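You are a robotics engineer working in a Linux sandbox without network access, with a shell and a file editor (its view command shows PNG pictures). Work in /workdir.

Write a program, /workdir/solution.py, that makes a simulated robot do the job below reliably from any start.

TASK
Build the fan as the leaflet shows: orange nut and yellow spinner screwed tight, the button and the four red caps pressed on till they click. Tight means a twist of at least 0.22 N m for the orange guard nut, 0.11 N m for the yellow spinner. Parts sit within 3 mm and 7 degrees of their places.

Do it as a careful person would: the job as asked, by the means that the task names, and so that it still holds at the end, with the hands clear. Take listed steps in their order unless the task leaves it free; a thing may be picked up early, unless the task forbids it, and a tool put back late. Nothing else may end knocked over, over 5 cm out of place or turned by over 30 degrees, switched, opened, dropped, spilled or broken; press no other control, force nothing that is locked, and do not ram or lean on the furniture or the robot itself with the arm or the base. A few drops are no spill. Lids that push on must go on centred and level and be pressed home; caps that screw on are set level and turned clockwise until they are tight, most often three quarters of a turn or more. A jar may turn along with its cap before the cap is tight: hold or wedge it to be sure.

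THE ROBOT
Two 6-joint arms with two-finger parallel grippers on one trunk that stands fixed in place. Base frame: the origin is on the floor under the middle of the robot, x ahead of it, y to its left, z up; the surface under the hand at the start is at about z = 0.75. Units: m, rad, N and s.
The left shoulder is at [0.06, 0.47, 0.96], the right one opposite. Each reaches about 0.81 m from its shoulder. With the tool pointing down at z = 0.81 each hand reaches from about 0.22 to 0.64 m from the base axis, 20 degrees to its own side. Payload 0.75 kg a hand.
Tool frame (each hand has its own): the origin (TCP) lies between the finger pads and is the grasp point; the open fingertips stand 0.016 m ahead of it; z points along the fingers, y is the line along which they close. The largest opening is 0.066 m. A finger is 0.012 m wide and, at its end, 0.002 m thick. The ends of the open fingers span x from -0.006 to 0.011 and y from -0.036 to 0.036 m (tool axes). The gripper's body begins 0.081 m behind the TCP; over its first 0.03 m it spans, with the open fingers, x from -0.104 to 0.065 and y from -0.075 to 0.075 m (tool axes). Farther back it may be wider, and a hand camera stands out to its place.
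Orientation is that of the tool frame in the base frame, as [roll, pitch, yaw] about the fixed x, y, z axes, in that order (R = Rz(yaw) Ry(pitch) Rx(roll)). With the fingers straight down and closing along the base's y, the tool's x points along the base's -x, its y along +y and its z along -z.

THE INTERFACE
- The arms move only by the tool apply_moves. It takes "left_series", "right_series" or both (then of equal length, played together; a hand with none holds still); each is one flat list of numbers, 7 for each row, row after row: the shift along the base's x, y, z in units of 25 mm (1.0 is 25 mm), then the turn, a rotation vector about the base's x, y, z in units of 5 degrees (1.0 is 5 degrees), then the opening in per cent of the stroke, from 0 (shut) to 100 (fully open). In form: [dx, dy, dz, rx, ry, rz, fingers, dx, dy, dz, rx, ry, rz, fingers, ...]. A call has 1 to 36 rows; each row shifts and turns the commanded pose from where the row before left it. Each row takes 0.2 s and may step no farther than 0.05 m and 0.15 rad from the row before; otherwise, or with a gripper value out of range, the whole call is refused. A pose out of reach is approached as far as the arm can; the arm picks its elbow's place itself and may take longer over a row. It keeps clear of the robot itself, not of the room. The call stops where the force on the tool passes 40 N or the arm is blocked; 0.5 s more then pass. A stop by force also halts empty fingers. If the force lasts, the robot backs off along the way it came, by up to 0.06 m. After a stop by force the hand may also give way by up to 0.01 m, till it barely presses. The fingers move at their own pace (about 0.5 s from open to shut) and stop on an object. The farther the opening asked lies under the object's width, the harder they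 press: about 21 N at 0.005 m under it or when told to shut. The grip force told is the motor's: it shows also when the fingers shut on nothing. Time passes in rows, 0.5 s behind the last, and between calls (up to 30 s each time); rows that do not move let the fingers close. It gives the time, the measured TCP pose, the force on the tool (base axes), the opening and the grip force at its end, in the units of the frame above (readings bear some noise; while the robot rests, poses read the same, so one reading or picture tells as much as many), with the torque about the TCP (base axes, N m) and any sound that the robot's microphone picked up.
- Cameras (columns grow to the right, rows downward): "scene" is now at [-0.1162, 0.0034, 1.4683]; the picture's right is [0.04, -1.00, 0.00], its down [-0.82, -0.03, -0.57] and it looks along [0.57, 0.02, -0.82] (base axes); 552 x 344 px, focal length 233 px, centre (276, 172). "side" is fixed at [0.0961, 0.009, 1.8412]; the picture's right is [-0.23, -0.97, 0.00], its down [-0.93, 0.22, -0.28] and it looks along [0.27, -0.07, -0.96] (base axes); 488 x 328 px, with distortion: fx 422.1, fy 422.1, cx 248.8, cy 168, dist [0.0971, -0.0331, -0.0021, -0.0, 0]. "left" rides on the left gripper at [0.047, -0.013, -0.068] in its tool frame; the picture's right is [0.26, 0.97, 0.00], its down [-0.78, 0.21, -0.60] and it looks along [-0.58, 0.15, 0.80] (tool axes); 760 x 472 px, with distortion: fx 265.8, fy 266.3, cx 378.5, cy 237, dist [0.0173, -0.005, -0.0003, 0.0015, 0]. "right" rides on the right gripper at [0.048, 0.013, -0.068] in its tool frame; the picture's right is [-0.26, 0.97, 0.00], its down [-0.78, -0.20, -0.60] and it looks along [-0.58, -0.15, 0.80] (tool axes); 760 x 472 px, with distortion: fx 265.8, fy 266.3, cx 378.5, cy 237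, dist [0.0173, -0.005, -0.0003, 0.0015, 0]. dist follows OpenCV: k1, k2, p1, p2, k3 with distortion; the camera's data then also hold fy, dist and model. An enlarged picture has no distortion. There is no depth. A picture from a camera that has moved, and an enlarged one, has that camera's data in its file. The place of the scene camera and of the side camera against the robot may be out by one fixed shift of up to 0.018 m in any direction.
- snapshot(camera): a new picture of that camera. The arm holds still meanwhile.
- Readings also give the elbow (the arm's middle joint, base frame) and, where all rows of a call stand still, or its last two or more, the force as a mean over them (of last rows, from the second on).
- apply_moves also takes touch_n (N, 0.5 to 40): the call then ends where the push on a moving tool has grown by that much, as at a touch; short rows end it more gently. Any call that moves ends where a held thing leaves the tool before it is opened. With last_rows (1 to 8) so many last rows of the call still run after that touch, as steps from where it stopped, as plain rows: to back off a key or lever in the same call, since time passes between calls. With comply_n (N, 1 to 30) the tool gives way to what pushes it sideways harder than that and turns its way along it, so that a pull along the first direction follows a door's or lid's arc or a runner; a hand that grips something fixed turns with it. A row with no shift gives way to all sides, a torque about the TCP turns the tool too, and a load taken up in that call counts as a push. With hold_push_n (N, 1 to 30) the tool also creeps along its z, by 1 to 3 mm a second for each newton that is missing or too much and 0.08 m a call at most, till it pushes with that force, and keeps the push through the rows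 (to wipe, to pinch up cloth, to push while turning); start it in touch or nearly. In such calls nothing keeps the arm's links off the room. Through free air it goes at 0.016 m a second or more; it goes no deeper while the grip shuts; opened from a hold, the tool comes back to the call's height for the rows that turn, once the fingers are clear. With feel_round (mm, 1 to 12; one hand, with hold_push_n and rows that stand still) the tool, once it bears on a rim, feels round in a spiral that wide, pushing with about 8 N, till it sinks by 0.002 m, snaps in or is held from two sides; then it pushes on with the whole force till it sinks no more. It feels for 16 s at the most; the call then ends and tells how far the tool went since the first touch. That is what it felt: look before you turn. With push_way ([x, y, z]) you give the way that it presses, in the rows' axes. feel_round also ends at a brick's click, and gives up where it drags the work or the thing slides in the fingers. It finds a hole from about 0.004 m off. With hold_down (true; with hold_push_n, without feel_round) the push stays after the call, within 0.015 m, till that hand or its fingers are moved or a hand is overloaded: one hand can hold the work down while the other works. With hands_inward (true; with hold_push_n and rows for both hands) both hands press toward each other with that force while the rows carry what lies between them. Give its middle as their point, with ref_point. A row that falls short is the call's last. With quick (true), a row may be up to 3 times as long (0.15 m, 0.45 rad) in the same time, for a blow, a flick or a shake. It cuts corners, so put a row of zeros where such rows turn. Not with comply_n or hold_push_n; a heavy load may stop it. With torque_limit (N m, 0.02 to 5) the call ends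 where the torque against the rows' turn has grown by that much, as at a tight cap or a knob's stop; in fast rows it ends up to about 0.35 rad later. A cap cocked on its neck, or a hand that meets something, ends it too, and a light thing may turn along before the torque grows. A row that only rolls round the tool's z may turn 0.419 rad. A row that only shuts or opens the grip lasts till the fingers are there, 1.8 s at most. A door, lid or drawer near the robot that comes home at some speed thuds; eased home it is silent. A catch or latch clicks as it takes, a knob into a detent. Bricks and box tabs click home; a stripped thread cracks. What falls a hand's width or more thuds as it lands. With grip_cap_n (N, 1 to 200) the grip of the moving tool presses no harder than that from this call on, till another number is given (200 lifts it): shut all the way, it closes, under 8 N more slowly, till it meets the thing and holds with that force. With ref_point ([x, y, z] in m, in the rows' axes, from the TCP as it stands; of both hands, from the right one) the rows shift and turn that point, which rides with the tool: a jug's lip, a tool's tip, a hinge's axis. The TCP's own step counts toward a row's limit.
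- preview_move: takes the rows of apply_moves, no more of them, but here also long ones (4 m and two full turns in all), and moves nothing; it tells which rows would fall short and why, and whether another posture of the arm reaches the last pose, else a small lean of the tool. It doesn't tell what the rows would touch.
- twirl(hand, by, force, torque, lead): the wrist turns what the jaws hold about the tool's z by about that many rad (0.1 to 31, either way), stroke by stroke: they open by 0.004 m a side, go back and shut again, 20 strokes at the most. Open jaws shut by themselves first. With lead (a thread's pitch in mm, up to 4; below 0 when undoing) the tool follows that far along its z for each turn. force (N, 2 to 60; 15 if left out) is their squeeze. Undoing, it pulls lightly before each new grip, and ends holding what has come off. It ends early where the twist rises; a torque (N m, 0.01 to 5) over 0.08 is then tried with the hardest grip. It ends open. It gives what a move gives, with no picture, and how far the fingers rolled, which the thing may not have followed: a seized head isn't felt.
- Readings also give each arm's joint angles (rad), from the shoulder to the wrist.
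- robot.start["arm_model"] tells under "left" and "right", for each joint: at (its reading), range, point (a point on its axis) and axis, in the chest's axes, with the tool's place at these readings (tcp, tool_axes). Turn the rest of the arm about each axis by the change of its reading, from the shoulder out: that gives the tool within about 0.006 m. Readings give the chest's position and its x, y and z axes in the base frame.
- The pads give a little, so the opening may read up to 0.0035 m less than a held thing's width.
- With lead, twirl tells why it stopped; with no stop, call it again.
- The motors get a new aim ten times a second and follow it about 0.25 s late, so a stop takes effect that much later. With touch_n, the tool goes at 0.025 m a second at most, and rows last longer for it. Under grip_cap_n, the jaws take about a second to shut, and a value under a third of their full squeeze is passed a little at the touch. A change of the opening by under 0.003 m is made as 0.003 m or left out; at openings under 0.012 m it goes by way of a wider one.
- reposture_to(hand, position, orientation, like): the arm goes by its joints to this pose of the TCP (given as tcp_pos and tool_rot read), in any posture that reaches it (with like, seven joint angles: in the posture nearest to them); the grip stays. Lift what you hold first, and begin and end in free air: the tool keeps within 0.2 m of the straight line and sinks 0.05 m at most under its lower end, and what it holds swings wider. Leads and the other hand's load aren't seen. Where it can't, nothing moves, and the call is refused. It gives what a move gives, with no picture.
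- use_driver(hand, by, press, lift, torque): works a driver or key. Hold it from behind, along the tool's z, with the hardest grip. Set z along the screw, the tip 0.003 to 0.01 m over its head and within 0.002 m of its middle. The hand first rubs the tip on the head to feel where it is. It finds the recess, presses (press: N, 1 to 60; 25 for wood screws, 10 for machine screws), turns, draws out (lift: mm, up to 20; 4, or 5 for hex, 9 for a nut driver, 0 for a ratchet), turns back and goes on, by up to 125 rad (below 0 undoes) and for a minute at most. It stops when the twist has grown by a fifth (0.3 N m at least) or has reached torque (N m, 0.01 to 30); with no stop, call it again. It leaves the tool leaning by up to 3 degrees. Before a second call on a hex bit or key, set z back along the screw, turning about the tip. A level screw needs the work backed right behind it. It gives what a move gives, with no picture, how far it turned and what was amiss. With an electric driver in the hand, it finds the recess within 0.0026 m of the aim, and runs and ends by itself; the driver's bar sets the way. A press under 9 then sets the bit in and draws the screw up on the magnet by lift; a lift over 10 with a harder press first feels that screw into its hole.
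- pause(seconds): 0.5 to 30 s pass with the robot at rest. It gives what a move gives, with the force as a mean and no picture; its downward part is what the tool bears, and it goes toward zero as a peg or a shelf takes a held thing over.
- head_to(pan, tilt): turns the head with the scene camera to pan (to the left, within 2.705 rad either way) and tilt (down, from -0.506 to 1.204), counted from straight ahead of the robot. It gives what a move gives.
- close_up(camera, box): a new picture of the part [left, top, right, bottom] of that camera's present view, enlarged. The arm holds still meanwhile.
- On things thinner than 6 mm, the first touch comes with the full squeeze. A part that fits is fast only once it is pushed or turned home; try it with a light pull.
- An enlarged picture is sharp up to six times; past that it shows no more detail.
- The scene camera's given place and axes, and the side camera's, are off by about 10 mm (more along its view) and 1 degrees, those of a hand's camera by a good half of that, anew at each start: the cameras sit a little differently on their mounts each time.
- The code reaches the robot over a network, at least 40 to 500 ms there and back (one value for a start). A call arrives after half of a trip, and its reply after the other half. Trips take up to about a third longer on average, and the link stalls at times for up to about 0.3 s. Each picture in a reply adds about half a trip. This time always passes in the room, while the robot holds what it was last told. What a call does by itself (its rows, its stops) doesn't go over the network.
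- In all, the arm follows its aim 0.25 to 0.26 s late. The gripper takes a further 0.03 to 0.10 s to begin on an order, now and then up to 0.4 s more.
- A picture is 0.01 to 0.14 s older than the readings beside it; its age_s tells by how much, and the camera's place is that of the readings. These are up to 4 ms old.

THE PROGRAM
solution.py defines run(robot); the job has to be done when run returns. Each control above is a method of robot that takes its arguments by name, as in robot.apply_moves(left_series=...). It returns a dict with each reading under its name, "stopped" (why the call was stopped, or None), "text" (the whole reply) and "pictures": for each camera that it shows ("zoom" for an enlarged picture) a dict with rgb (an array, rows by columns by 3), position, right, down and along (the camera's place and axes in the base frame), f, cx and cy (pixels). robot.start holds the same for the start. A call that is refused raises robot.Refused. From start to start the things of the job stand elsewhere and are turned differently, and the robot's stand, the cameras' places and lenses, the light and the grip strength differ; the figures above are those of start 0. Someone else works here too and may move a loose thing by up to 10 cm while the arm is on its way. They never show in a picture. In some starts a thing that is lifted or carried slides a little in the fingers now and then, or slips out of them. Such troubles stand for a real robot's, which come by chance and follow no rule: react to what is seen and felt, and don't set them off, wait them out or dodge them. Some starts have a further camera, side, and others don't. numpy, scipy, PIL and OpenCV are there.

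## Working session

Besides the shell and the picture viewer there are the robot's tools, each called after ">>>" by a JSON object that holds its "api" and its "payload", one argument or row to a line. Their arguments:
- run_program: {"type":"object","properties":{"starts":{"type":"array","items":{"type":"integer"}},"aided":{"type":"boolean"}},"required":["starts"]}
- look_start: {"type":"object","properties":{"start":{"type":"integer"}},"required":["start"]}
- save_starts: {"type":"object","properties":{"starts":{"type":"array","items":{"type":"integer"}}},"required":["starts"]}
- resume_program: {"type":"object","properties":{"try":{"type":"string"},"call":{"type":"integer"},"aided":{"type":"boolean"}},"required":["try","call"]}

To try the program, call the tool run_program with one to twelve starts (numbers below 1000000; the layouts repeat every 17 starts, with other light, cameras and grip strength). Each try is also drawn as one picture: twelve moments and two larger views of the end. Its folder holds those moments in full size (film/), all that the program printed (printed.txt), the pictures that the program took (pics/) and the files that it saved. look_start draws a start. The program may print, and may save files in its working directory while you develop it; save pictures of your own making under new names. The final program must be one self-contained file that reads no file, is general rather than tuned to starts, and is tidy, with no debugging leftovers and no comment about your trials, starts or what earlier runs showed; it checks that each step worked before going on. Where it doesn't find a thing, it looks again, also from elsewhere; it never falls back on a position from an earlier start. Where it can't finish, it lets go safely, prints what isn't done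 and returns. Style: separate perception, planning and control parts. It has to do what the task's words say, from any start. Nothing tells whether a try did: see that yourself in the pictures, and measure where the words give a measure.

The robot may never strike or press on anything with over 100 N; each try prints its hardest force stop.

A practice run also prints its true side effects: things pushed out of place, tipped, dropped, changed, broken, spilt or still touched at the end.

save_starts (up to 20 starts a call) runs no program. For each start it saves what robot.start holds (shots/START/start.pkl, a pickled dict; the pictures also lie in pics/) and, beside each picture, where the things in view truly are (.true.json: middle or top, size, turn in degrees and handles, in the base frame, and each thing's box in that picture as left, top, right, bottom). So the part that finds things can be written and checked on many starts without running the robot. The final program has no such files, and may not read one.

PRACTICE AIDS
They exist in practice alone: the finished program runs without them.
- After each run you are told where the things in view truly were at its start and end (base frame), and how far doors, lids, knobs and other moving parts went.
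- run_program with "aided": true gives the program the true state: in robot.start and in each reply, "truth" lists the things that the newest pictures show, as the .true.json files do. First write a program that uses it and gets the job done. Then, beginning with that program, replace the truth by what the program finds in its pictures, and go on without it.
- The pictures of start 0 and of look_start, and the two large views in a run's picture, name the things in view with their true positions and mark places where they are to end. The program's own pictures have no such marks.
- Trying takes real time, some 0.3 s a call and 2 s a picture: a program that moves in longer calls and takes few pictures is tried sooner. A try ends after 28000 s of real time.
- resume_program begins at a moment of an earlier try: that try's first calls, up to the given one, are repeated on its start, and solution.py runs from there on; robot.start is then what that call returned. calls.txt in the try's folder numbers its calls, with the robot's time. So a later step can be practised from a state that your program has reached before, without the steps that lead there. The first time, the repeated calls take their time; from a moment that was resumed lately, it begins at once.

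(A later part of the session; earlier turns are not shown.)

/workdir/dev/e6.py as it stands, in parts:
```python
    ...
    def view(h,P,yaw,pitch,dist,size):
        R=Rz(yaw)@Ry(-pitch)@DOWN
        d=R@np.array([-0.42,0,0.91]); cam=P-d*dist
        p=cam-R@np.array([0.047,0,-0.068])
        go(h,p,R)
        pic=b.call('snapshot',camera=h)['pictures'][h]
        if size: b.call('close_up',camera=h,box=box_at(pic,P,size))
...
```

View /workdir/tmp/m.png

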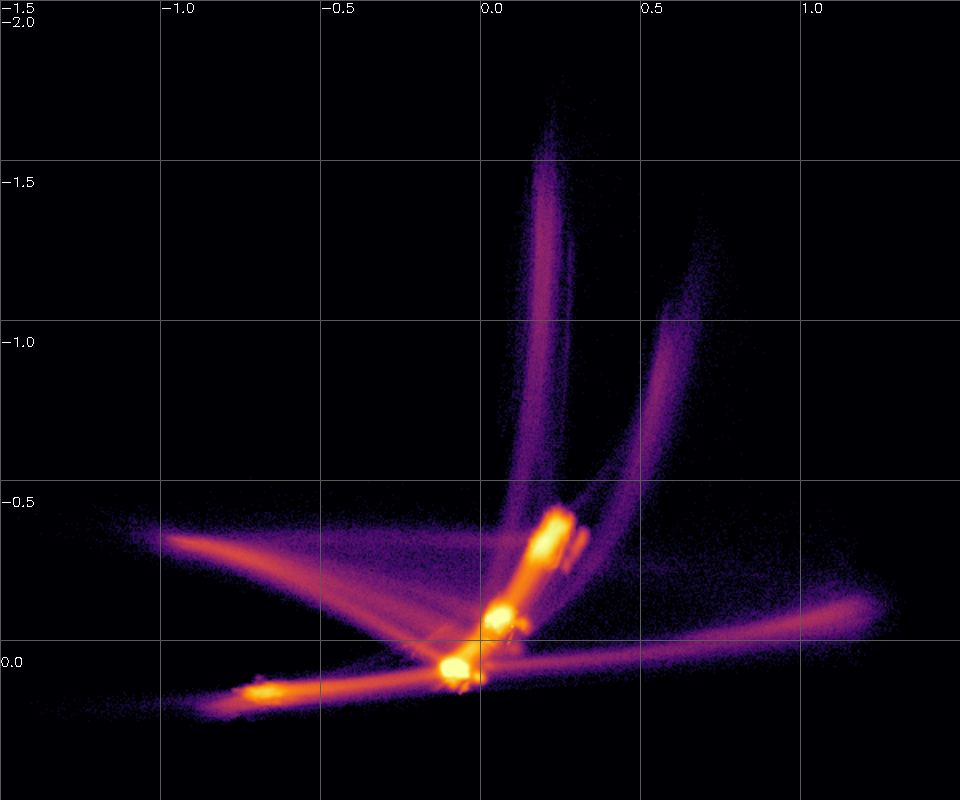

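```bash
mkdir -p /workdir/src; cd /workdir; cat > src/a_geometry.py <<'EOF'
"""Builds the desk fan as its leaflet shows.

The file has four parts: geometry and part shapes, perception, planning and control.
Lengths are in metres and angles in radians; a pose is a 4 x 4 matrix.
"""
import itertools
from dataclasses import dataclass, field

import cv2
import numpy as np
from scipy.optimize import least_squares
from scipy.spatial.transform import Rotation

# ======================================================================================
# Geometry
# ======================================================================================

MM = 1e-3
DEG = np.pi / 180
UP = np.array([0.0, 0.0, 1.0])


def unit(v):
    v = np.asarray(v, float)
    return v / np.maximum(np.linalg.norm(v, axis=-1, keepdims=True), 1e-12)


def length(v):
    return float(np.linalg.norm(v))


def wrap(angle, period=2 * np.pi):
    return (angle + period / 2) % period - period / 2


def heading(v):
    return float(np.arctan2(v[1], v[0]))


def level(angle):
    """The horizontal unit vector with this heading."""
    return np.array([np.cos(angle), np.sin(angle), 0.0])


def rot(vector):
    return cv2.Rodrigues(np.asarray(vector, float))[0]


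def rotvec(matrix):
    return Rotation.from_matrix(matrix[:3, :3]).as_rotvec()


def rot_z(angle):
    return rot(UP * angle)


def rot_between(a, b):
    """The smallest rotation that takes the direction a to the direction b."""
    axis = np.cross(a, b)
    return rot(unit(axis) * np.arctan2(length(axis), np.dot(a, b)))


def angle_between(a, b):
    return float(np.arctan2(length(np.cross(a, b)), np.dot(a, b)))


def pose(position=(0, 0, 0), rotation=None):
    t = np.eye(4)
    t[:3, 3] = position
    if rotation is not None:
        t[:3, :3] = rotation
    return t


def inverse(t):
    return pose(-t[:3, :3].T @ t[:3, 3], t[:3, :3].T)


def apply(t, points):
    return np.asarray(points) @ t[:3, :3].T + t[:3, 3]


def nudged(t, step):
    """The pose shifted by step[:3] and turned about its own origin by step[3:], in the outer frame."""
    return pose(t[:3, 3] + step[:3], rot(step[3:]) @ t[:3, :3])


def shifted(t, shift):
    return pose(t[:3, 3] + shift, t[:3, :3])


def difference(a, b):
    """The step that nudges the pose b to the pose a."""
    return np.r_[a[:3, 3] - b[:3, 3], rotvec(a[:3, :3] @ b[:3, :3].T)]


def tilt_of(t):
    return angle_between(t[:3, 2], UP)

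EOF
cat > src/b_mesh.py <<'EOF'
# ======================================================================================
# Part shapes
# ======================================================================================

GREEN, BLUE, RED, ORANGE, YELLOW, DARK, CREAM, STEEL, FINGER, HIDDEN = range(10)
BACKDROP = -1


class Mesh:
    """A painted surface of flat four-sided faces, with the edges that the faces share."""

    def __init__(self, *lofts):
        points, faces, paints, edges = [], [], [], []
        for rings, paint in lofts:
            first_point, first_face = sum(map(len, points)), sum(map(len, faces))
            bands, sides = len(rings) - 1, rings.shape[1]
            p = first_point + np.arange((bands + 1) * sides).reshape(bands + 1, sides)
            f = first_face + np.arange(bands * sides).reshape(bands, sides)
            p_next, f_before = np.roll(p, -1, 1), np.roll(f, 1, 1)
            points.append(rings.reshape(-1, 3))
            faces.append(np.stack([p[:-1], p_next[:-1], p_next[1:], p[1:]], -1).reshape(-1, 4))
            paints.append(np.repeat(np.broadcast_to(paint, bands), sides))
            edges.append(np.stack([p[:-1], p[1:], f_before, f], -1).reshape(-1, 4))
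            edges.append(np.stack([p[1:-1], p_next[1:-1], f[1:], f[:-1]], -1).reshape(-1, 4))
            if np.allclose(rings[0], rings[-1]):
                edges.append(np.stack([p[0], p_next[0], f[0], f[-1]], -1))
        self.points, self.faces = np.vstack(points), np.vstack(faces)
        self.paints, edges = np.concatenate(paints), np.vstack(edges)
        # An edge is (start, end, the face on its left seen from outside, the face on its right).
        self.edges = edges[np.linalg.norm(self.points[edges[:, 0]] - self.points[edges[:, 1]], axis=1) > 1e-7]
        quads = self.points[self.faces]
        self.normals = unit(np.cross(quads[:, 2] - quads[:, 0], quads[:, 3] - quads[:, 1]))
        self.centres = quads.mean(1)


def circle(radius, sides):
    angles = np.arange(sides) * 2 * np.pi / sides
    return radius * np.stack([np.cos(angles), np.sin(angles)], -1)


def square(half, sides):
    """A square drawn with as many points as circle() uses; sides is a multiple of eight."""
    points = circle(1, sides)
    return half * points / np.abs(points).max(1, keepdims=True)


def loft(sections, paint, place=None):
    """Joins (outline, height) sections given in millimetres, from the underside outwards and up."""
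    rings = np.array([np.c_[outline, np.full(len(outline), z)] for outline, z in sections]) * MM
    return (rings if place is None else apply(place, rings)), paint


def lathe(profile, paint, sides=32, place=None):
    """A solid of revolution from (radius, height) pairs in millimetres."""
    return loft([(circle(r, sides), z) for r, z in profile], paint, place)


def prism(sections, paint, place=None):
    """A loft that is closed at both ends."""
    (low, z0), (high, z1) = sections[0], sections[-1]
    ends = [(np.broadcast_to(np.mean(o, 0), np.shape(o)), z) for o, z in ((low, z0), (high, z1))]
    return loft([ends[0], *sections, ends[1]], paint, place)


def ring(inner, outer, low, high):
    return [(inner, low), (outer, low), (outer, high), (inner, high), (inner, low)]

EOF
cat > src/d_vision.py <<'EOF'
# ======================================================================================
# Perception: pictures, paints and the fitting of shapes to edges
# ======================================================================================

MAT_COLOUR = np.array([85.0, 95.0, 103.0])


class View:
    """A picture as a pinhole camera took it. Camera axes: x right, y down, z along the view."""

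    def __init__(self, picture, gains=1.0):
        self.f, self.centre = picture["f"], np.array([picture["cx"], picture["cy"]]) - 0.5
        rgb = picture["rgb"]
        if "dist" in picture:
            lens = np.array([[self.f, 0, self.centre[0]], [0, picture["fy"], self.centre[1]], [0, 0, 1]])
            pinhole = lens.copy()
            pinhole[1, 1] = self.f
            maps = cv2.initUndistortRectifyMap(lens, np.asarray(picture["dist"], float), None, pinhole,
                                               rgb.shape[1::-1], cv2.CV_32F)
            rgb = cv2.remap(rgb, *maps, cv2.INTER_CUBIC, borderMode=cv2.BORDER_REPLICATE)
        self.rgb = (rgb * gains).astype(np.float32)
        self.size = np.array(rgb.shape[1::-1])
        axes = np.stack([picture["right"], picture["down"], picture["along"]], 1)
        self.told = pose(picture["position"], Rotation.from_matrix(axes).as_matrix())

    def project(self, points):
        return points[..., :2] / np.maximum(points[..., 2:], 1e-4) * self.f + self.centre

    def rays(self, pixels):
        flat = (np.asarray(pixels, float) - self.centre) / self.f
        return np.concatenate([flat, np.ones_like(flat[..., :1])], -1)

    def inside(self, pixels, margin=0):
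        return ((pixels >= margin) & (pixels <= self.size - 1 - margin)).all(-1)

    def colours(self, pixels):
        """The colours at a two-dimensional array of pixels."""
        return cv2.remap(self.rgb, pixels.astype(np.float32), None, cv2.INTER_LINEAR,
                         borderMode=cv2.BORDER_REPLICATE)


def likeness(rgb, paint):
    """How much white-balanced colours look like a paint, from 0 to 1."""
    logs = np.log(rgb + 10)
    u, v = logs[..., 0] - logs[..., 1], logs[..., 2] - logs[..., 1]
    if paint == GREEN:
        score = np.minimum((-u - 0.08) / 0.35, (0.04 - v) / 0.2)
    elif paint == BLUE:
        score = np.minimum((-u - 0.18) / 0.3, (v + 0.08) / 0.12)
    elif paint == RED:
        score = np.minimum((u - 0.28) / 0.4, (v + 0.6) / 0.25)
    elif paint == ORANGE:
        score = np.minimum((u - 0.3) / 0.17, (-v - 0.35) / 0.3)
    elif paint == YELLOW:
        score = np.minimum((-v - 0.45) / 0.35, (0.48 - u) / 0.12)
    elif paint == CREAM:
        score = np.minimum((rgb.mean(-1) - 85) / 70, (0.36 - np.hypot(u - 0.03, v + 0.05)) / 0.12)
    else:
        score = np.minimum((92 - rgb.max(-1)) / 45, (0.45 - np.hypot(u, v)) / 0.2)
    return np.clip(score, 0, 1)


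def first_hits(rays, bodies):
    """The depth and paint of what each ray meets first among (mesh, pose in the camera) bodies."""
    depth, paint = np.full(len(rays), np.inf), np.full(len(rays), BACKDROP)
    rays32 = rays.astype(np.float32)
    for mesh, place in bodies:
        eye = inverse(place)[:3, 3]
        facing = np.flatnonzero(np.sum((eye - mesh.centres) * mesh.normals, 1) > 0)
        quads = apply(place, mesh.points)[mesh.faces[facing]]
        walls = unit(np.cross(quads, np.roll(quads, -1, 1))).astype(np.float32)
        within = rays32 @ walls[:, 0].T <= 1e-6
        for k in (1, 2, 3):
            within &= rays32 @ walls[:, k].T <= 1e-6
        r, q = np.nonzero(within)
        normals = mesh.normals[facing[q]] @ place[:3, :3].T
        reach = np.sum(normals * quads[q, 0], 1) / np.minimum(np.sum(normals * rays[r], 1), -1e-9)
        reach[reach <= 0] = np.inf
        np.minimum.at(depth, r, reach)
        nearest = np.isfinite(reach) & (reach == depth[r])
        paint[r[nearest]] = mesh.paints[facing[q[nearest]]]
    return depth, paint


@dataclass
class Outline:
    """Points on the visible paint borders of a shape in one view."""
    view: View
    edges: np.ndarray       # the mesh edge of each point, running with the shape on its left
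    along: np.ndarray       # where on that edge, from 0 to 1
    inner: np.ndarray       # the paint on the shape's side
    outer: np.ndarray       # the paint beyond

    def locate(self, mesh, place):
        """The points in the camera frame, their pixels and the outward normals in the picture."""
        start, end = (apply(place, mesh.points[self.edges[:, k]]) for k in (0, 1))
        points = start + self.along[:, None] * (end - start)
        pixels = self.view.project(points)
        way = unit(self.view.project(points + 1e-4 * unit(end - start)) - pixels)
        return points, pixels, np.stack([-way[:, 1], way[:, 0]], 1)

    def only(self, keep):
        return Outline(self.view, self.edges[keep], self.along[keep], self.inner[keep], self.outer[keep])


def outline_of(view, mesh, place, others=(), most=500, gap=2.0):
    """Samples the borders of a shape that should show in a view, given the other bodies there."""
    eye = inverse(place)[:3, 3]
    facing = np.sum((eye - mesh.centres) * mesh.normals, 1) > 0
    edges = np.vstack([mesh.edges, mesh.edges[:, [1, 0, 3, 2]]])
    left, right = mesh.paints[edges[:, 2]], mesh.paints[edges[:, 3]]
    edges = edges[facing[edges[:, 2]] & (left != HIDDEN) & (~facing[edges[:, 3]] | (left < right))]
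    ends = apply(place, mesh.points)[edges[:, :2]]
    pixels = view.project(ends)
    near = (ends[..., 2].min(1) > 0.01) & (pixels.max(1) > 0).all(1) & (pixels.min(1) < view.size).all(1)
    edges, spans = edges[near], np.linalg.norm(pixels[near, 1] - pixels[near, 0], axis=1)
    total = np.r_[0, np.cumsum(spans)]
    marks = np.arange(0.5, total[-1], max(2.0, total[-1] / most))
    which = np.searchsorted(total, marks, side="right") - 1
    inner = mesh.paints[edges[which, 2]]
    outline = Outline(view, edges[which], (marks - total[which]) / spans[which], inner, inner)
    points, pixels, normals = outline.locate(mesh, place)
    probes = np.vstack([pixels - 0.3 * normals, pixels + gap * normals])
    depth, paint = (a.reshape(2, -1) for a in first_hits(view.rays(probes), [(mesh, place), *others]))
    outline.outer = paint[1]
    clear = (depth > points[:, 2] - 2 * MM).all(0) & (paint[0] == inner)
    return outline.only(clear & (paint[1] != inner) & (paint[1] < FINGER) & view.inside(pixels, 3))


def find_edges(outline, pixels, normals, reach):
    """Searches across an outline; gives each edge's offset in pixels and how clear it is."""
    steps = np.arange(-reach - 5, reach + 6)
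    line = pixels[:, None] + steps[None, :, None] * normals[:, None]
    side = (normals[:, ::-1] * [1, -1])[:, None]
    rgb = sum(outline.view.colours(line + k * side) for k in (-1.2, 0, 1.2)) / 3
    belongs = np.zeros(rgb.shape[:2])
    for inner, outer in set(zip(outline.inner, outline.outer)):
        rows = (outline.inner == inner) & (outline.outer == outer)
        if inner == STEEL:
            belongs[rows] = 0 if outer == BACKDROP else 1 - likeness(rgb[rows], outer)
        elif inner == CREAM and outer not in (BACKDROP, STEEL):
            belongs[rows] = 1 - likeness(rgb[rows], outer)
        else:
            belongs[rows] = likeness(rgb[rows], inner)
    mean = (belongs[:, :-1] + belongs[:, 1:]) / 2
    fall = (mean[:, 2:-7] - mean[:, 7:-2]) * outline.view.inside(line[:, 5:-5], 3)
    change = np.linalg.norm(rgb[:, 2:] - rgb[:, :-2], axis=2)
    near = steps[5:-5] / (reach + 1)
    best = np.argmax(fall * (1 - 0.5 * near ** 2) * np.sqrt(change[:, 4:-4]), 1)
    rows = np.arange(len(best))[:, None]
    window = best[:, None] + 5 + np.arange(-3, 4)
    contrast = rgb[rows[:, 0], window[:, -1]] - rgb[rows[:, 0], window[:, 0]]
    slope = np.einsum("nkc,nc->nk", rgb[rows, window + 1] - rgb[rows, window - 1], unit(contrast))
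    slope = np.maximum(slope - 0.3 * slope.max(1, keepdims=True), 0) + 1e-6
    offset = np.sum(slope * steps[window], 1) / slope.sum(1)
    return offset, np.clip((fall[rows[:, 0], best] - 0.2) / 0.4, 0, 1)

EOF
cat > dev/off.py <<'EOF'
import sys,pickle,glob,json,os,time
for f in sorted(glob.glob('/workdir/src/[a-z]_*.py')):
    exec(compile(open(f).read(),f,'exec'))
np.set_printoptions(precision=3,suppress=True,linewidth=200)
def draw(view,items,scale=1):
    im=np.clip(view.rgb,0,255).astype(np.uint8)[:,:,::-1].copy()
    im=cv2.resize(im,None,fx=scale,fy=scale,interpolation=cv2.INTER_CUBIC)
    for px,col in items:
        for p in px:
            if np.abs(p).max()<5000: cv2.circle(im,tuple(np.round(((p+.5)*scale-.5)*16).astype(int).tolist()),14,col,-1,cv2.LINE_AA,4)
    return im
def montage(ims,cols,out='/workdir/tmp/m.png',scale=1):
    ims=[cv2.resize(i,None,fx=scale,fy=scale,interpolation=cv2.INTER_AREA) for i in ims]
    H=max(i.shape[0] for i in ims); W=max(i.shape[1] for i in ims); rows=(len(ims)+cols-1)//cols
    M=np.zeros((rows*H,cols*W,3),np.uint8)
    for k,i in enumerate(ims): M[k//cols*H:k//cols*H+i.shape[0],k%cols*W:k%cols*W+i.shape[1]]=i
    cv2.imwrite(out,M)
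def load_views(run,gains):
    st,log=pickle.load(open(run+'/log.pkl','rb')); out=[]; last=st; 
    for n,k,r in log:
        if n=='snapshot': out.append(dict(cam=k['camera'],read=last,views=[View(r['pictures'][k['camera']],gains[k['camera']])]))
        elif n=='close_up' and out: out[-1]['views'].append(View(r['pictures']['zoom'],gains[k['camera']]))
        else: last=r
    return st,out
def mat_gains(st,B):
    G={}
    for c in ('left','right','scene'):
        v=View(st['pictures'][c]); g=np.mgrid[-.13:.13:30j,-.37:.37:70j].reshape(2,-1).T
        px=v.project(apply(inverse(v.told),np.c_[g+B[:2],np.full(len(g),.757)])); px=px[v.inside(px)]
        col=v.colours(px[None])[0]; col=col[col.mean(1)>55]; G[c]=MAT_COLOUR/np.median(col,0)
    return G
EOF
cat > dev/geo1.py <<'EOF'
exec(open('/workdir/dev/off.py').read())
st,S=load_views('runs/008_start16',mat_gains(pickle.load(open('runs/008_start16/log.pkl','rb'))[0],[.445,.01]))
# rectified top views for first guesses
def top(view,c,z,half=0.11,n=660):
    g=np.linspace(half,-half,n); X,Y=np.meshgrid(g,g,indexing='ij')
    px=view.project(apply(inverse(view.told),np.stack([X+c[0],Y+c[1],X*0+z],-1)))
    im=view.colours(px).clip(0,255).astype(np.uint8)[:,:,::-1].copy()
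    for k in range(0,n,30): cv2.line(im,(k,0),(k,n),(0,0,0) if k!=330 else (0,0,255)); cv2.line(im,(0,k),(n,k),(0,0,0) if k!=330 else (0,0,255))
    return im
montage([top(S[2]['views'][1],[.5,.31],.802),top(S[18]['views'][1],[.539,-.327],.762),top(S[14]['views'][1],[.37,.165],.771)],3)
EOF
python3 dev/geo1.py
```

```text
(no output)
```

View /workdir/tmp/m.png

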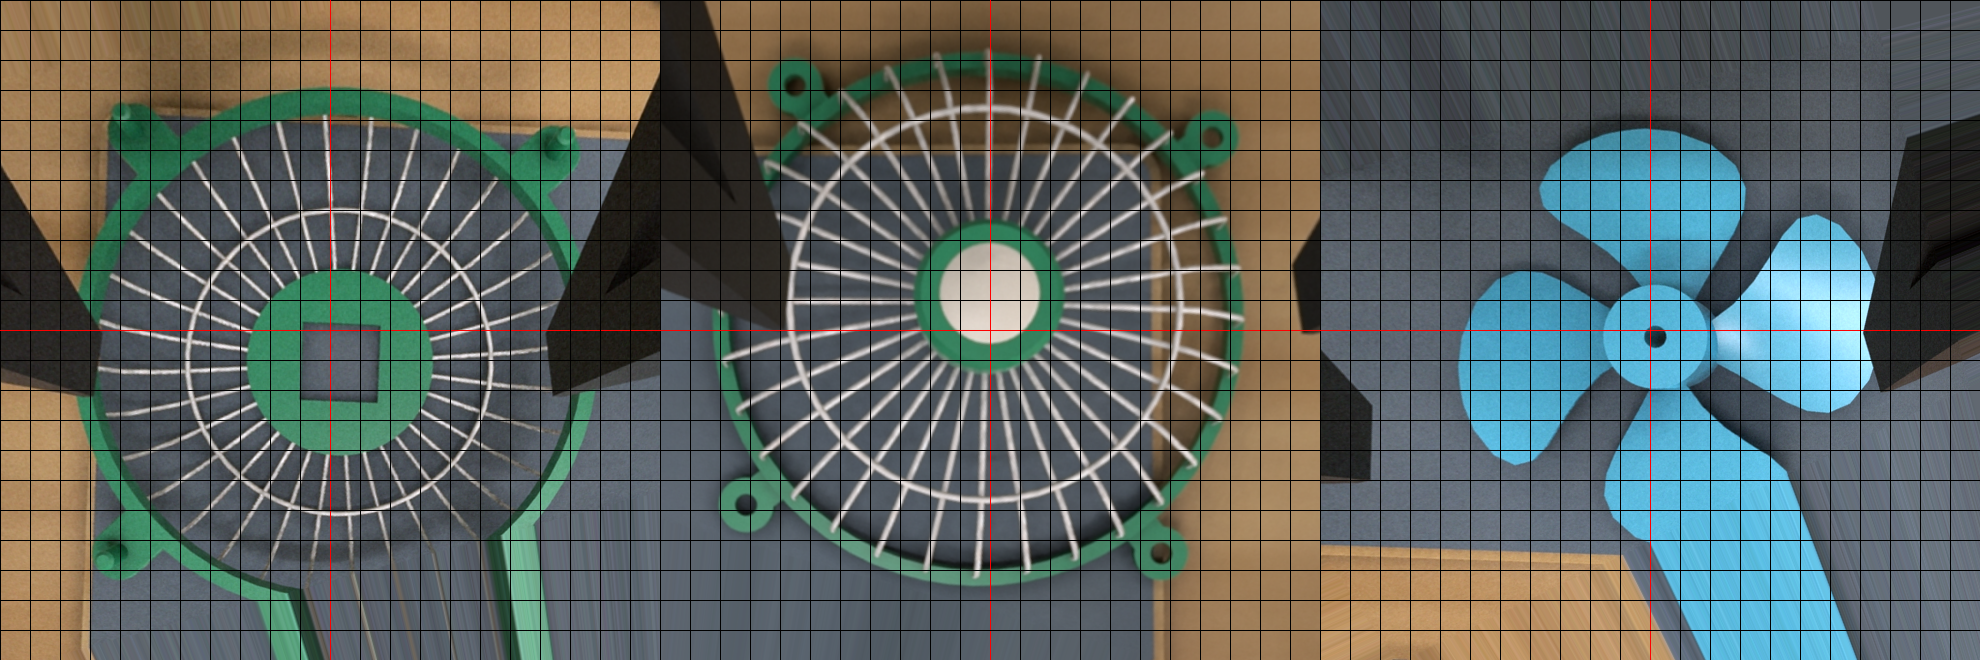

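```bash
cd /workdir; cat >> src/d_vision.py <<'EOF'

@dataclass
class Fit:
    """A shape's pose in the camera frame, and how well the pictures bear it out."""
    place: np.ndarray
    cover: np.ndarray       # the covariance of a step that nudges the pose
    share: float            # the share of the expected outline that was found in place
    count: int              # the number of outline points found in place


def spread(shift, tilt, turn=None, axis=UP):
    """A pose covariance from standard deviations: of the place, and of turns across and about an axis."""
    along = np.outer(axis, axis)
    cover = np.zeros((6, 6))
    cover[:3, :3] = np.eye(3) * shift ** 2
    cover[3:, 3:] = (np.eye(3) - along) * tilt ** 2 + along * (tilt if turn is None else turn) ** 2
    return cover


def edge_terms(outline, mesh, place, targets):
    """How far an outline lies from its edges, the slope of that, and its noise, all in pixels."""
    points, pixels, normals = outline.locate(mesh, place)
    scale = outline.view.f / points[:, 2]
    way = np.c_[normals, -np.sum(normals * points[:, :2], 1) / points[:, 2]] * scale[:, None]
    slope = np.c_[way, np.cross(points - place[:3, 3], way)]
    return np.sum((targets - pixels) * normals, 1), slope, np.hypot(0.35, 0.07 * MM * scale)


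def fit_shape(views, mesh, guess, cover, others=(), reach=4 * MM, start=None):
    """Fits a shape to the edges in views taken from one place; the guess and its covariance are the prior."""
    prior, place = np.linalg.inv(cover), guess if start is None else start
    normal, share, count = prior, 0.0, 0
    reaches = [reach, reach] + [reach / 2 ** k for k in range(1, 6) if reach / 2 ** k > 0.6 * MM] + [0.6 * MM] * 2
    for reach in reaches:
        found = []
        for view in views:
            outline = outline_of(view, mesh, place, others)
            if len(outline.edges) > 5:
                points, pixels, normals = outline.locate(mesh, place)
                span = int(np.clip(reach * view.f / np.median(points[:, 2]), 2, 70))
                offset, clear = find_edges(outline, pixels, normals, span)
                found.append((outline, pixels + offset[:, None] * normals, clear, np.full(len(clear), span)))
        if not found:
            return Fit(place, cover, 0.0, 0)
        clear, spans = (np.concatenate([f[k] for f in found]) for k in (2, 3))
        for narrowing in (1.0, 0.6, 0.35, 0.2, 0.2):
            terms = [edge_terms(outline, mesh, place, targets) for outline, targets, _, _ in found]
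            miss, slope, noise = (np.concatenate(t) for t in zip(*terms))
            width = np.maximum(1.5 * noise, spans * narrowing * 0.5)
            weight = clear / (1 + (miss / width) ** 2) ** 2 / noise ** 2 * min(1, 120 / len(miss))
            normal = slope.T @ (slope * weight[:, None]) + prior
            place = nudged(place, np.linalg.solve(normal, slope.T @ (weight * miss) + prior @ difference(guess, place)))
        good = (clear > 0.3) & (np.abs(miss) < 3 * noise)
        share, count = float(good.mean()), int(good.sum())
    return Fit(place, np.linalg.inv(normal), share, count)

EOF
cat > dev/geo.py <<'EOF'
exec(open('/workdir/dev/off.py').read())
def bundle(S,build,P,free,places,iters=4,reach=1.5*MM,others=lambda s:()):
    P=dict(P)
    for it in range(iters):
        mesh=build(P); obs=[]
        for i,s in enumerate(S):
            for v in s['views']:
                o=outline_of(v,mesh,places[i],others(s),most=900)
                if len(o.edges)<5: continue
                pts,px,n=o.locate(mesh,places[i])
                off,cl=find_edges(o,px,n,int(max(2,reach*v.f/np.median(pts[:,2]))))
                obs.append((i,o,px+off[:,None]*n,cl))
        for inner in range(4):
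            mesh=build(P); alt=[build({**P,k:P[k]+0.01}) for k in free]
            n=len(free)+6*len(S); A=np.eye(n)*1e-3; b=np.zeros(n); allm=[]
            for i,o,t,cl in obs:
                m,J,no=edge_terms(o,mesh,places[i],t)
                G=np.array([(m-edge_terms(o,a,places[i],t)[0])/0.01 for a in alt]).reshape(len(free),len(m)).T
                w=cl/(1+(m/(no*(4 if it<iters-2 else 2)))**2)**2/no**2
                idx=np.r_[np.arange(len(free)),len(free)+6*i+np.arange(6)]; JJ=np.c_[G,J]
                A[np.ix_(idx,idx)]+=JJ.T@(JJ*w[:,None]); b[idx]+=JJ.T@(w*m); allm.append((m/no)[cl>.5])
            A[np.arange(len(free)),np.arange(len(free))]+=1.0
            x=np.linalg.solve(A,b)
            for k,d in zip(free,x): P[k]+=d
            for i in range(len(S)): places[i]=nudged(places[i],x[len(free)+6*i:][:6])
    sd=np.sqrt(np.diag(np.linalg.inv(A)))
    print('med',np.median(np.abs(np.concatenate(allm))),' '.join(f'{k}={P[k]:.2f}({s:.2f})' for k,s in zip(free,sd)))
    return P
def show(S,mesh,places,idx,vi=1,others=lambda s:(),scale=1):
    ims=[]
    for i in idx:
        v=S[i]['views'][vi]; o=outline_of(v,mesh,places[i],others(S[i]),most=700); pts,px,n=o.locate(mesh,places[i]); off,cl=find_edges(o,px,n,4)
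        g=(cl>.3)&(abs(off)<1.5)
        ims.append(draw(v,[(px[g],(0,255,255)),(px[~g],(0,0,255))],scale))
    return ims
def at(angle,r): return pose(level(angle)*r*MM,rot_z(angle))
def tab(r,back,n=12):
    a=np.linspace(-np.pi/2,np.pi/2,n); return np.vstack([r*np.c_[np.cos(a),np.sin(a)],[[-back,r],[-back,-r]]])
def rear(P):
    L=[lathe(ring(P['ri'],P['ro'],P['z0'],P['z1']),GREEN,96),
       loft([(square(P['sq'],48),0),(circle(P['hub'],48),0),(circle(P['hub'],48),P['t']),(square(P['sq'],48),P['t']),(square(P['sq'],48),0)],GREEN)]
    for k in range(4):
        T=at(np.pi/4+k*np.pi/2,P['pr'])
        L.append(prism([(tab(P['lr'],P['pr']-86),P['l0']),(tab(P['lr'],P['pr']-86),P['l1'])],GREEN,T))
        L.append(lathe([(P['p'],P['z1']),(P['p'],P['pz']-0.6),(P['p']-0.6,P['pz']),(0,P['pz'])],GREEN,16,T))
    return Mesh(*L)
def front(P):
    L=[lathe(ring(P['ri'],P['ro'],0,P['z1']),GREEN,96),
       lathe([(0,P['k0']),(P['k'],P['k0']),(P['k'],P['k1']),(P['k2'],P['k3']),(P['w'],P['k3']),(P['w'],P['w1']),(0,P['w1'])],[GREEN]*4+[CREAM]*2,32)]
    for k in range(4):
        T=at(np.pi/4+k*np.pi/2,P['pr'])
        L.append(lathe(ring(P['ei'],P['eo'],0,P['e1']),GREEN,24,T))
        box=np.array([[-14,-P['bw']],[-6,-P['bw']],[-6,P['bw']],[-14,P['bw']]])
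        L.append(prism([(box,0),(box,P['e1'])],GREEN,T))
    return Mesh(*L)
EOF
cat > dev/geo2.py <<'EOF'
exec(open('/workdir/dev/geo.py').read())
st,S=load_views('runs/008_start16',mat_gains(pickle.load(open('runs/008_start16/log.pkl','rb'))[0],[.445,.01]))
out={}
for name,build,P,SS,W,free in (
 ('rear',rear,dict(ri=82,ro=88,z0=37,z1=44,sq=16,hub=37,t=3,pr=100,lr=9,l0=40,l1=44,p=3,pz=55),S[1:13],pose([.5,.31,.757]),'ri z0 z1 sq hub t pr lr l0 l1 p pz'),
 ('front',front,dict(ri=82,ro=88,z1=5,k0=42,k=18,k1=53,k2=16,k3=55,w=12,w1=56,pr=100,ei=3.5,eo=9,e1=3,bw=6),S[17:29],pose([.539,-.327,.757],rot_z(-7*DEG)),'ri z1 k0 k k1 k2 k3 w pr ei eo e1 bw')):
    mesh=build(P); places=[]
    for s in SS:
        g=inverse(s['views'][0].told)@W; t=time.time()
        f=fit_shape(s['views'][:1],mesh,g,spread(.02,.1),reach=20*MM)
        f=fit_shape(s['views'],mesh,g,spread(.02,.1),reach=4*MM,start=f.place)
        places.append(f.place); C=W@inverse(f.place); d=difference(s['views'][0].told,C)
        print(name,round(f.share,2),f.count,d[:3]*1000,d[3:]/DEG,round(time.time()-t,2))
    P=bundle(SS,build,P,free.split(),places,iters=6)
    out[name]=(P,places,show(SS,build(P),places,[0,3,6]))
montage(out['rear'][2]+out['front'][2],3,scale=0.85)
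pickle.dump({k:v[:2] for k,v in out.items()},open('tmp/geo2.pkl','wb'))
EOF
time python3 dev/geo2.py
```

```text
rear 0.59 463 [-8.856 -6.342 -1.697] [ 1.77  -0.377 -2.466] 0.11
rear 0.78 629 [-10.305  -5.697   0.598] [ 1.205 -0.679 -2.36 ] 0.11
rear 0.57 451 [-9.192 -7.592 -3.71 ] [ 1.983 -0.01  -2.691] 0.11
rear 0.48 386 [-10.512  -4.449  -4.754] [ 2.419 -0.238 -2.538] 0.11
rear 0.62 503 [-9.836 -1.681 -1.296] [ 1.938 -0.56  -2.517] 0.11
rear 0.7 582 [-6.525  3.184  0.375] [ 2.223 -0.822 -2.209] 0.11
rear 0.5 417 [-9.19   1.477 -2.225] [ 2.965 -1.105 -1.645] 0.11
rear 0.79 621 [-2.799  6.65   2.923] [ 1.78  -1.628 -2.512] 0.1
rear 0.71 547 [-9.998  1.394 -0.872] [ 1.917 -0.818 -2.172] 0.1
rear 0.56 433 [ -2.874 -13.965  -3.67 ] [ 1.461 -0.397 -2.309] 0.1
rear 0.61 488 [  5.084 -11.117  -2.684] [ 0.897 -0.442 -2.127] 0.1
rear 0.45 369 [ -7.05  -10.569  -3.907] [ 1.236 -0.589 -2.78 ] 0.1
med 0.39849324330307134 ri=82.93(0.01) z0=30.77(0.03) z1=39.09(0.03) sq=15.55(0.01) hub=37.07(0.01) t=0.17(0.04) pr=99.06(0.01) lr=8.86(0.01) l0=34.38(0.04) l1=38.94(0.04) p=2.91(0.02) pz=51.70(0.04)
front 0.39 299 [0.588 3.85  2.617] [-0.185 -0.424  0.165] 0.12
front 0.48 396 [ 0.745 -3.354  2.425] [ 1.55  -0.517  0.226] 0.12
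front 0.47 331 [-5.659  1.398  1.737] [-0.157  0.559  0.456] 0.11
front 0.45 321 [-4.515  2.305  1.454] [ 0.246 -0.75   0.233] 0.11
front 0.38 294 [-1.25  -0.603  2.285] [ 0.766 -0.623  0.627] 0.12
front 0.39 317 [-1.085 -3.085  1.631] [ 1.172 -0.896  0.706] 0.12
front 0.53 443 [ 1.154 -0.17   3.234] [ 0.502 -0.182  0.468] 0.12
front 0.42 325 [0.611 2.867 3.249] [ 0.103 -0.34   0.269] 0.11
front 0.36 286 [-2.914  2.247  0.421] [ 0.302 -0.943  0.396] 0.11
front 0.32 245 [-5.75   4.914  0.889] [-0.41  -1.92   0.602] 0.11
front 0.33 261 [ 3.196 -0.43   2.876] [ 0.727  0.046 -0.073] 0.11
front 0.41 291 [-2.524  4.094 -1.121] [-0.597 -0.938  0.187] 0.12
med 0.8185728097605028 ri=83.07(0.01) z1=6.00(0.02) k0=41.08(0.03) k=20.01(0.01) k1=53.48(0.04) k2=17.97(0.04) k3=55.83(0.02) w=13.13(0.01) pr=99.05(0.01) ei=3.65(0.01) eo=8.96(0.01) e1=3.88(0.02) bw=6.11(0.02)
real	0m10.086s
user	0m15.590s
sys	0m0.371s
```

View /workdir/tmp/m.png

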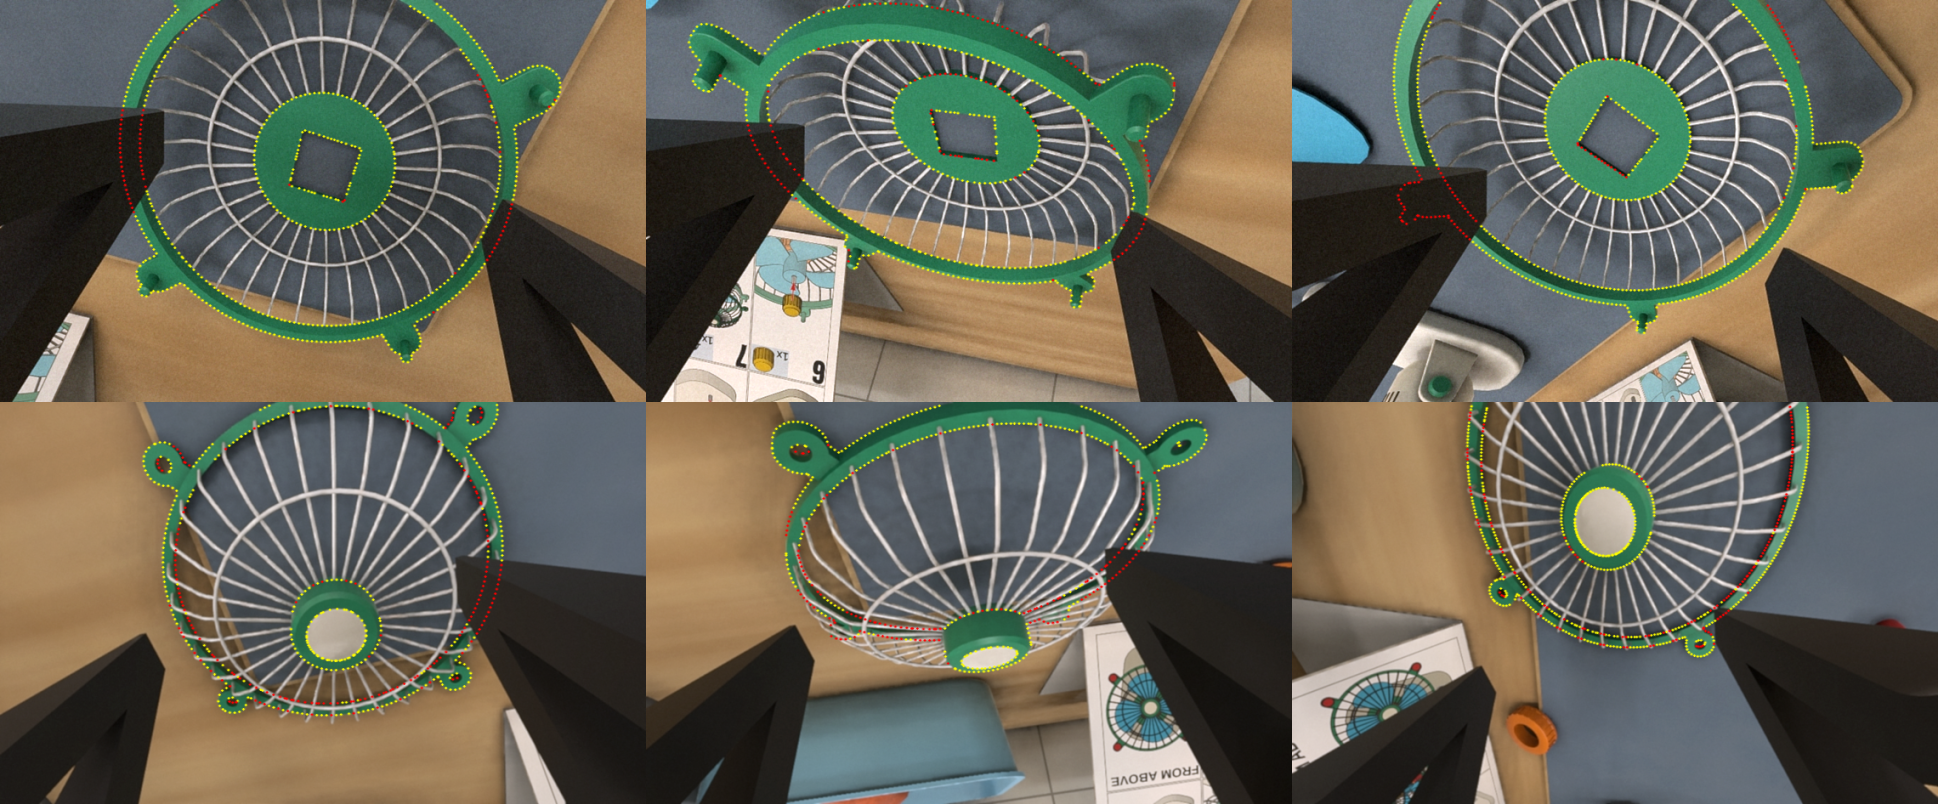

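```bash
cd /workdir; cat > src/e_kin.py <<'EOF'

class Chain:
    """The kinematics of one arm, from the model that the robot gives at the start."""
    MOVING = [0, 1, 3, 4, 5, 6]

    def __init__(self, start, side):
        model = start["arm_model"][side]
        chest = pose(start["chest position"], np.array(start["chest axes"]).T)
        self.home = np.array(model["at"])[self.MOVING]
        self.limits = np.array(model["range"])[self.MOVING]
        self.points = apply(chest, np.array(model["point"])[self.MOVING])
        self.axes = unit(np.array(model["axis"])[self.MOVING]) @ chest[:3, :3].T
        self.tool = chest @ pose(model["tcp"], Rotation.from_matrix(np.array(model["tool_axes"]).T).as_matrix())

    def forward(self, angles):
        """The tool's pose, and how each joint nudges it (6 x 6)."""
        t, points, axes = np.eye(4), [], []
        for point, axis, turn in zip(self.points, self.axes, angles - self.home):
            points.append(apply(t, point))
            axes.append(t[:3, :3] @ axis)
            r = rot(axis * turn)
            t = t @ pose(point - r @ point, r)
        t, axes = t @ self.tool, np.array(axes)
        return t, np.vstack([np.cross(axes, t[:3, 3] - points).T, axes.T])

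    def solve(self, target, seed):
        """The joint angles near a seed that give a tool pose, or None where there are none."""
        angles = np.array(seed, float)
        for _ in range(40):
            t, slope = self.forward(angles)
            miss = difference(target, t)
            if length(miss) < 1e-6:
                return angles
            step = np.linalg.solve(slope.T @ slope + 1e-5 * np.eye(6), slope.T @ miss)
            angles += step * min(1.0, 0.3 / length(step))
        return None

EOF
cat > dev/kin1.py <<'EOF'
exec(open('/workdir/dev/geo.py').read())
st,S=load_views('runs/008_start16',mat_gains(pickle.load(open('runs/008_start16/log.pkl','rb'))[0],[.445,.01]))
G=pickle.load(open('tmp/geo2.pkl','rb'))
def readpose(r,h): return pose(r[h+'_tcp_pos'],Rotation.from_euler('xyz',r[h+'_tool_rot']).as_matrix())
for name,h,SS,W in (('rear','left',S[1:13],pose([.5,.31,.760])),('front','right',S[17:29],pose([.539,-.327,.757],rot_z(-7*DEG)))):
    ch=Chain(st,h); Q=[]; M0=inverse(readpose(st,h))@View(st['pictures'][h]).told
    print(M0)
    for s in SS:
        q=np.array(s['read'][h+'_joint angles'])[ch.MOVING]; T=readpose(s['read'],h)
        d=difference(ch.forward(q)[0],T); d2=difference(T@M0,s['views'][0].told)
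        q2=ch.solve(s['views'][0].told@inverse(M0),q); Q.append(q2)
        print(q,d[:3]*1000,d[3:]/DEG,d2[:3]*1000)
    C=[inverse(p) for p in G[name][1]]
    def res(x,full=False):
        M=nudged(M0,x[6:12]); Wx=nudged(W,x[12:18]); r=[]
        for q,c in zip(Q,C):
            d=difference(Wx@c,ch.forward(q+x[:6])[0]@M); r.append(np.r_[d[:3]*1000,d[3:]/DEG*3])
        if full: return np.array(r)
        return np.r_[np.ravel(r),x[:6]/(3*DEG),x[6:9]/.005,x[9:12]/(.6*DEG),x[12:15]/.0004,x[15:]/(.2*DEG)]
    x=least_squares(res,np.zeros(18)).x
    print('offsets',x[:6]/DEG,'mount',x[6:9]*1000,x[9:12]/DEG); print(res(x,1)*[1,1,1,1/3,1/3,1/3])
    M=nudged(M0,x[6:12]); Wx=nudged(W,x[12:18])
    for q,c in zip(Q,C): print((ch.solve(Wx@c@inverse(M),q)-q)/DEG, q)
EOF
time python3 dev/kin1.py
```

```text
[[ 0.255 -0.775 -0.578  0.047]
 [ 0.967  0.205  0.153 -0.013]
 [ 0.    -0.598  0.801 -0.067]
 [ 0.     0.     0.     1.   ]]
[0.386 0.291 1.651 0.012 1.204 0.38 ] [-0.324 -0.133  0.167] [-0.002  0.023 -0.088] [ 0.089 -0.199 -0.148]
[0.312 0.614 1.129 0.101 1.684 0.311] [ 0.158 -0.024  0.2  ] [-0.002 -0.02   0.063] [-0.193 -0.082  0.037]
[ 0.574  0.017  2.281 -0.569  0.485  1.026] [ 0.113 -0.17   0.498] [-0.082 -0.034  0.034] [0.513 0.115 0.007]
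[ 0.344 -0.037  2.456  0.195  0.126 -0.175] [-0.167 -0.152  0.325] [ 0.052 -0.027 -0.028] [ 0.465 -0.039  0.404]
[ 0.443  0.389  1.536 -0.154  1.278 -0.072] [-0.151  0.525  0.216] [-0.019 -0.061  0.022] [0.116 0.117 0.204]
[ 0.391  0.372  1.534 -0.143  1.206 -0.834] [-0.174 -0.206  0.298] [-0.033 -0.007 -0.017] [-0.407  0.207 -0.585]
[ 0.105  0.297  1.766  0.344  0.958 -1.319] [-0.092  0.202 -0.352] [0.068 0.103 0.047] [-0.073  0.008  0.251]
[ 0.482  0.361  1.522 -0.29   1.126 -1.388] [-0.142  0.543  0.255] [0.041 0.029 0.031] [-0.617  0.503 -0.009]
[ 0.391  0.223  1.497 -0.159  1.457 -0.375] [ 0.128 -0.184  0.27 ] [-0.055 -0.116 -0.033] [-0.646  0.03   0.108]
[0.483 0.517 1.265 0.031 1.534 1.407] [ 0.301  0.441 -0.053] [ 0.076 -0.073  0.045] [0.483 0.268 0.17 ]
[0.332 0.541 1.227 0.302 1.484 1.899] [-0.023 -0.059 -0.099] [ 0.022  0.002 -0.076] [0.17  0.497 0.188]
[ 0.553  0.435  1.58  -0.176  1.185  1.173] [ 0.22   0.573 -0.052] [ 0.034 -0.008  0.033] [0.326 0.168 0.214]
offsets [-0.689  0.056 -0.109  1.605  0.325  1.176] mount [-8.023  6.135  0.93 ] [ 0.468 -0.463 -0.094]
[[-0.168  0.183 -0.271 -0.024 -0.052 -0.041]
 [ 0.082  0.052 -0.055 -0.036 -0.001 -0.027]
 [-0.012  0.325 -0.023 -0.1   -0.02  -0.094]
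 [ 0.071  0.132  0.095 -0.127 -0.041 -0.056]
 [ 0.05   0.074  0.176 -0.008 -0.017 -0.027]
 [-0.138 -0.142  0.092  0.047 -0.039 -0.018]
 [-0.057 -0.047 -0.109 -0.029  0.058  0.004]
 [ 0.6   -0.334 -0.074  0.059  0.161 -0.113]
 [-0.672 -0.12  -0.236  0.023 -0.127 -0.011]
 [ 0.081 -0.02   0.117 -0.    -0.013 -0.003]
 [-0.17   0.249 -0.021 -0.     0.006  0.001]
 [ 0.474 -0.344  0.22   0.113  0.154  0.321]]
[-0.702  0.014  0.005  1.61   0.2    1.116] [0.385 0.292 1.65  0.012 1.205 0.38 ]
[-0.701  0.071 -0.123  1.626  0.318  1.131] [0.312 0.615 1.129 0.101 1.685 0.31 ]
[-0.786  0.005 -0.03   1.747  0.143  0.933] [ 0.575  0.017  2.283 -0.569  0.485  1.027]
[-0.79   0.031 -0.08   3.082  0.289 -0.361] [ 0.343 -0.035  2.457  0.207  0.124 -0.186]
[-0.698  0.037 -0.117  1.603  0.33   1.14 ] [ 0.445  0.391  1.534 -0.155  1.279 -0.071]
[-0.648  0.028 -0.077  1.541  0.307  1.223] [ 0.391  0.373  1.531 -0.145  1.207 -0.833]
[-0.694  0.08  -0.12   1.635  0.37   1.176] [ 0.106  0.297  1.766  0.342  0.957 -1.319]
[-0.693  0.225 -0.368  1.674  0.546  0.975] [ 0.484  0.364  1.518 -0.292  1.126 -1.386]
[-0.618 -0.099  0.147  1.535  0.127  1.274] [ 0.391  0.226  1.494 -0.161  1.46  -0.375]
[-0.69   0.062 -0.144  1.598  0.343  1.175] [0.484 0.516 1.267 0.033 1.533 1.407]
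[-0.711  0.008 -0.022  1.605  0.301  1.146] [0.333 0.54  1.229 0.303 1.481 1.9  ]
[-0.691  0.202 -0.387  1.629  0.688  1.441] [ 0.555  0.435  1.58  -0.175  1.185  1.174]
[[-0.257 -0.775 -0.578  0.048]
 [ 0.966 -0.207 -0.152  0.013]
 [-0.001 -0.597  0.802 -0.068]
 [ 0.     0.     0.     1.   ]]
[0.318 0.389 1.52  0.009 1.243 0.314] [ 0.236 -0.192  0.392] [-0.046 -0.128 -0.025] [-0.316 -0.105  0.277]
[0.262 0.764 0.885 0.086 1.791 0.274] [-0.203  0.49  -0.1  ] [0.072 0.035 0.05 ] [ 0.089 -0.015  0.211]
[ 0.545  0.11   2.403 -1.541  0.332  1.967] [-0.243 -0.068  0.027] [-0.055  0.05  -0.095] [-0.402 -0.289 -0.164]
[ 0.374  0.073  2.391 -0.888  0.127  1.002] [-0.221  0.347  0.092] [ 0.025  0.013 -0.124] [-0.258 -1.2   -0.871]
[ 0.414  0.344  1.738 -0.22   0.911  0.072] [ 0.237 -0.065 -0.366] [ 0.025  0.014 -0.019] [-0.639 -0.318  0.021]
[ 0.29   0.342  1.703  0.017  0.881 -0.888] [0.12  0.071 0.157] [-0.048  0.019 -0.005] [-0.542 -0.622 -0.117]
[ 0.349  0.387  1.576 -0.028  0.955 -1.529] [0.142 0.203 0.931] [-0.075 -0.067  0.024] [-0.132 -1.214 -0.279]
[ 0.332  0.14   1.719 -0.127  1.084 -0.309] [-0.208  0.7   -0.184] [0.018 0.087 0.016] [-0.339 -0.429 -0.055]
[ 0.536  0.597  1.253 -0.171  1.503  1.583] [-0.361  0.592 -0.468] [0.03  0.066 0.08 ] [ 0.461  0.13  -0.223]
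[0.367 0.71  1.028 0.127 1.635 2.058] [0.242 0.051 0.299] [-0.005 -0.103 -0.007] [ 0.737 -0.03  -0.274]
[0.321 0.681 1.114 0.22  1.494 2.588] [-0.097 -0.025  0.074] [-0.007  0.054 -0.023] [ 0.809 -0.5   -0.075]
[ 0.606  0.506  1.618 -0.431  1.091  1.48 ] [-0.046  0.43   0.499] [ 0.003 -0.09   0.082] [ 0.243  0.2   -0.201]
offsets [ 0.113  0.416 -0.59  -0.437  0.933  0.703] mount [ 0.825 -0.865  1.405] [-0.206 -0.06   0.041]
[[-0.051 -0.096 -0.078 -0.05  -0.019  0.049]
 [ 0.784  0.545  0.2   -0.164  0.041  0.082]
 [ 0.284 -0.884 -0.234  0.233 -0.001  0.094]
 [ 0.335 -0.64  -0.463  0.104  0.107  0.029]
 [-0.043 -0.058 -0.048  0.018  0.017 -0.005]
 [-0.052  0.071 -0.102  0.005 -0.014  0.015]
 [-0.279  0.145 -0.134  0.037 -0.059  0.052]
 [-0.486 -0.05  -0.333 -0.02  -0.012 -0.035]
 [ 0.315  0.167  0.211  0.01   0.02  -0.02 ]
 [ 0.082  0.837  0.063 -0.228  0.001  0.052]
 [ 0.246 -0.135  0.252 -0.001  0.054  0.028]
 [ 0.313 -0.188  0.39   0.13   0.1    0.011]]
[ 0.124  0.408 -0.567 -0.495  0.916  0.684] [0.318 0.391 1.518 0.009 1.244 0.315]
[ 0.188  0.744 -1.226 -0.577  1.323  0.737] [0.262 0.763 0.886 0.084 1.79  0.274]
[-0.191  0.398 -0.47  -1.239  0.534  1.338] [ 0.545  0.111  2.401 -1.54   0.334  1.966]
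[-0.11   0.526 -0.617  0.545  0.719 -0.4  ] [ 0.373  0.072  2.388 -0.858  0.128  0.983]
[ 0.1    0.414 -0.575 -0.408  0.926  0.681] [ 0.415  0.345  1.735 -0.221  0.913  0.072]
[ 0.124  0.413 -0.563 -0.435  0.896  0.697] [ 0.291  0.343  1.701  0.015  0.88  -0.886]
[ 0.137  0.353 -0.459 -0.417  0.796  0.672] [ 0.351  0.389  1.576 -0.03   0.952 -1.525]
[ 0.135  0.349 -0.431 -0.481  0.846  0.786] [ 0.332  0.14   1.718 -0.13   1.083 -0.307]
[ 0.105  0.483 -0.747 -0.415  1.035  0.691] [ 0.535  0.594  1.256 -0.17   1.502  1.583]
[ 0.245  0.561 -0.903 -0.622  1.17   0.847] [0.367 0.707 1.035 0.13  1.631 2.057]
[ 0.085  0.479 -0.754 -0.432  1.096  0.679] [0.322 0.677 1.121 0.221 1.488 2.587]
[ 0.02   0.404 -0.658 -0.255  0.941  0.485] [ 0.605  0.506  1.619 -0.43   1.091  1.479]
real	0m1.342s
user	0m1.246s
sys	0m0.411s
```

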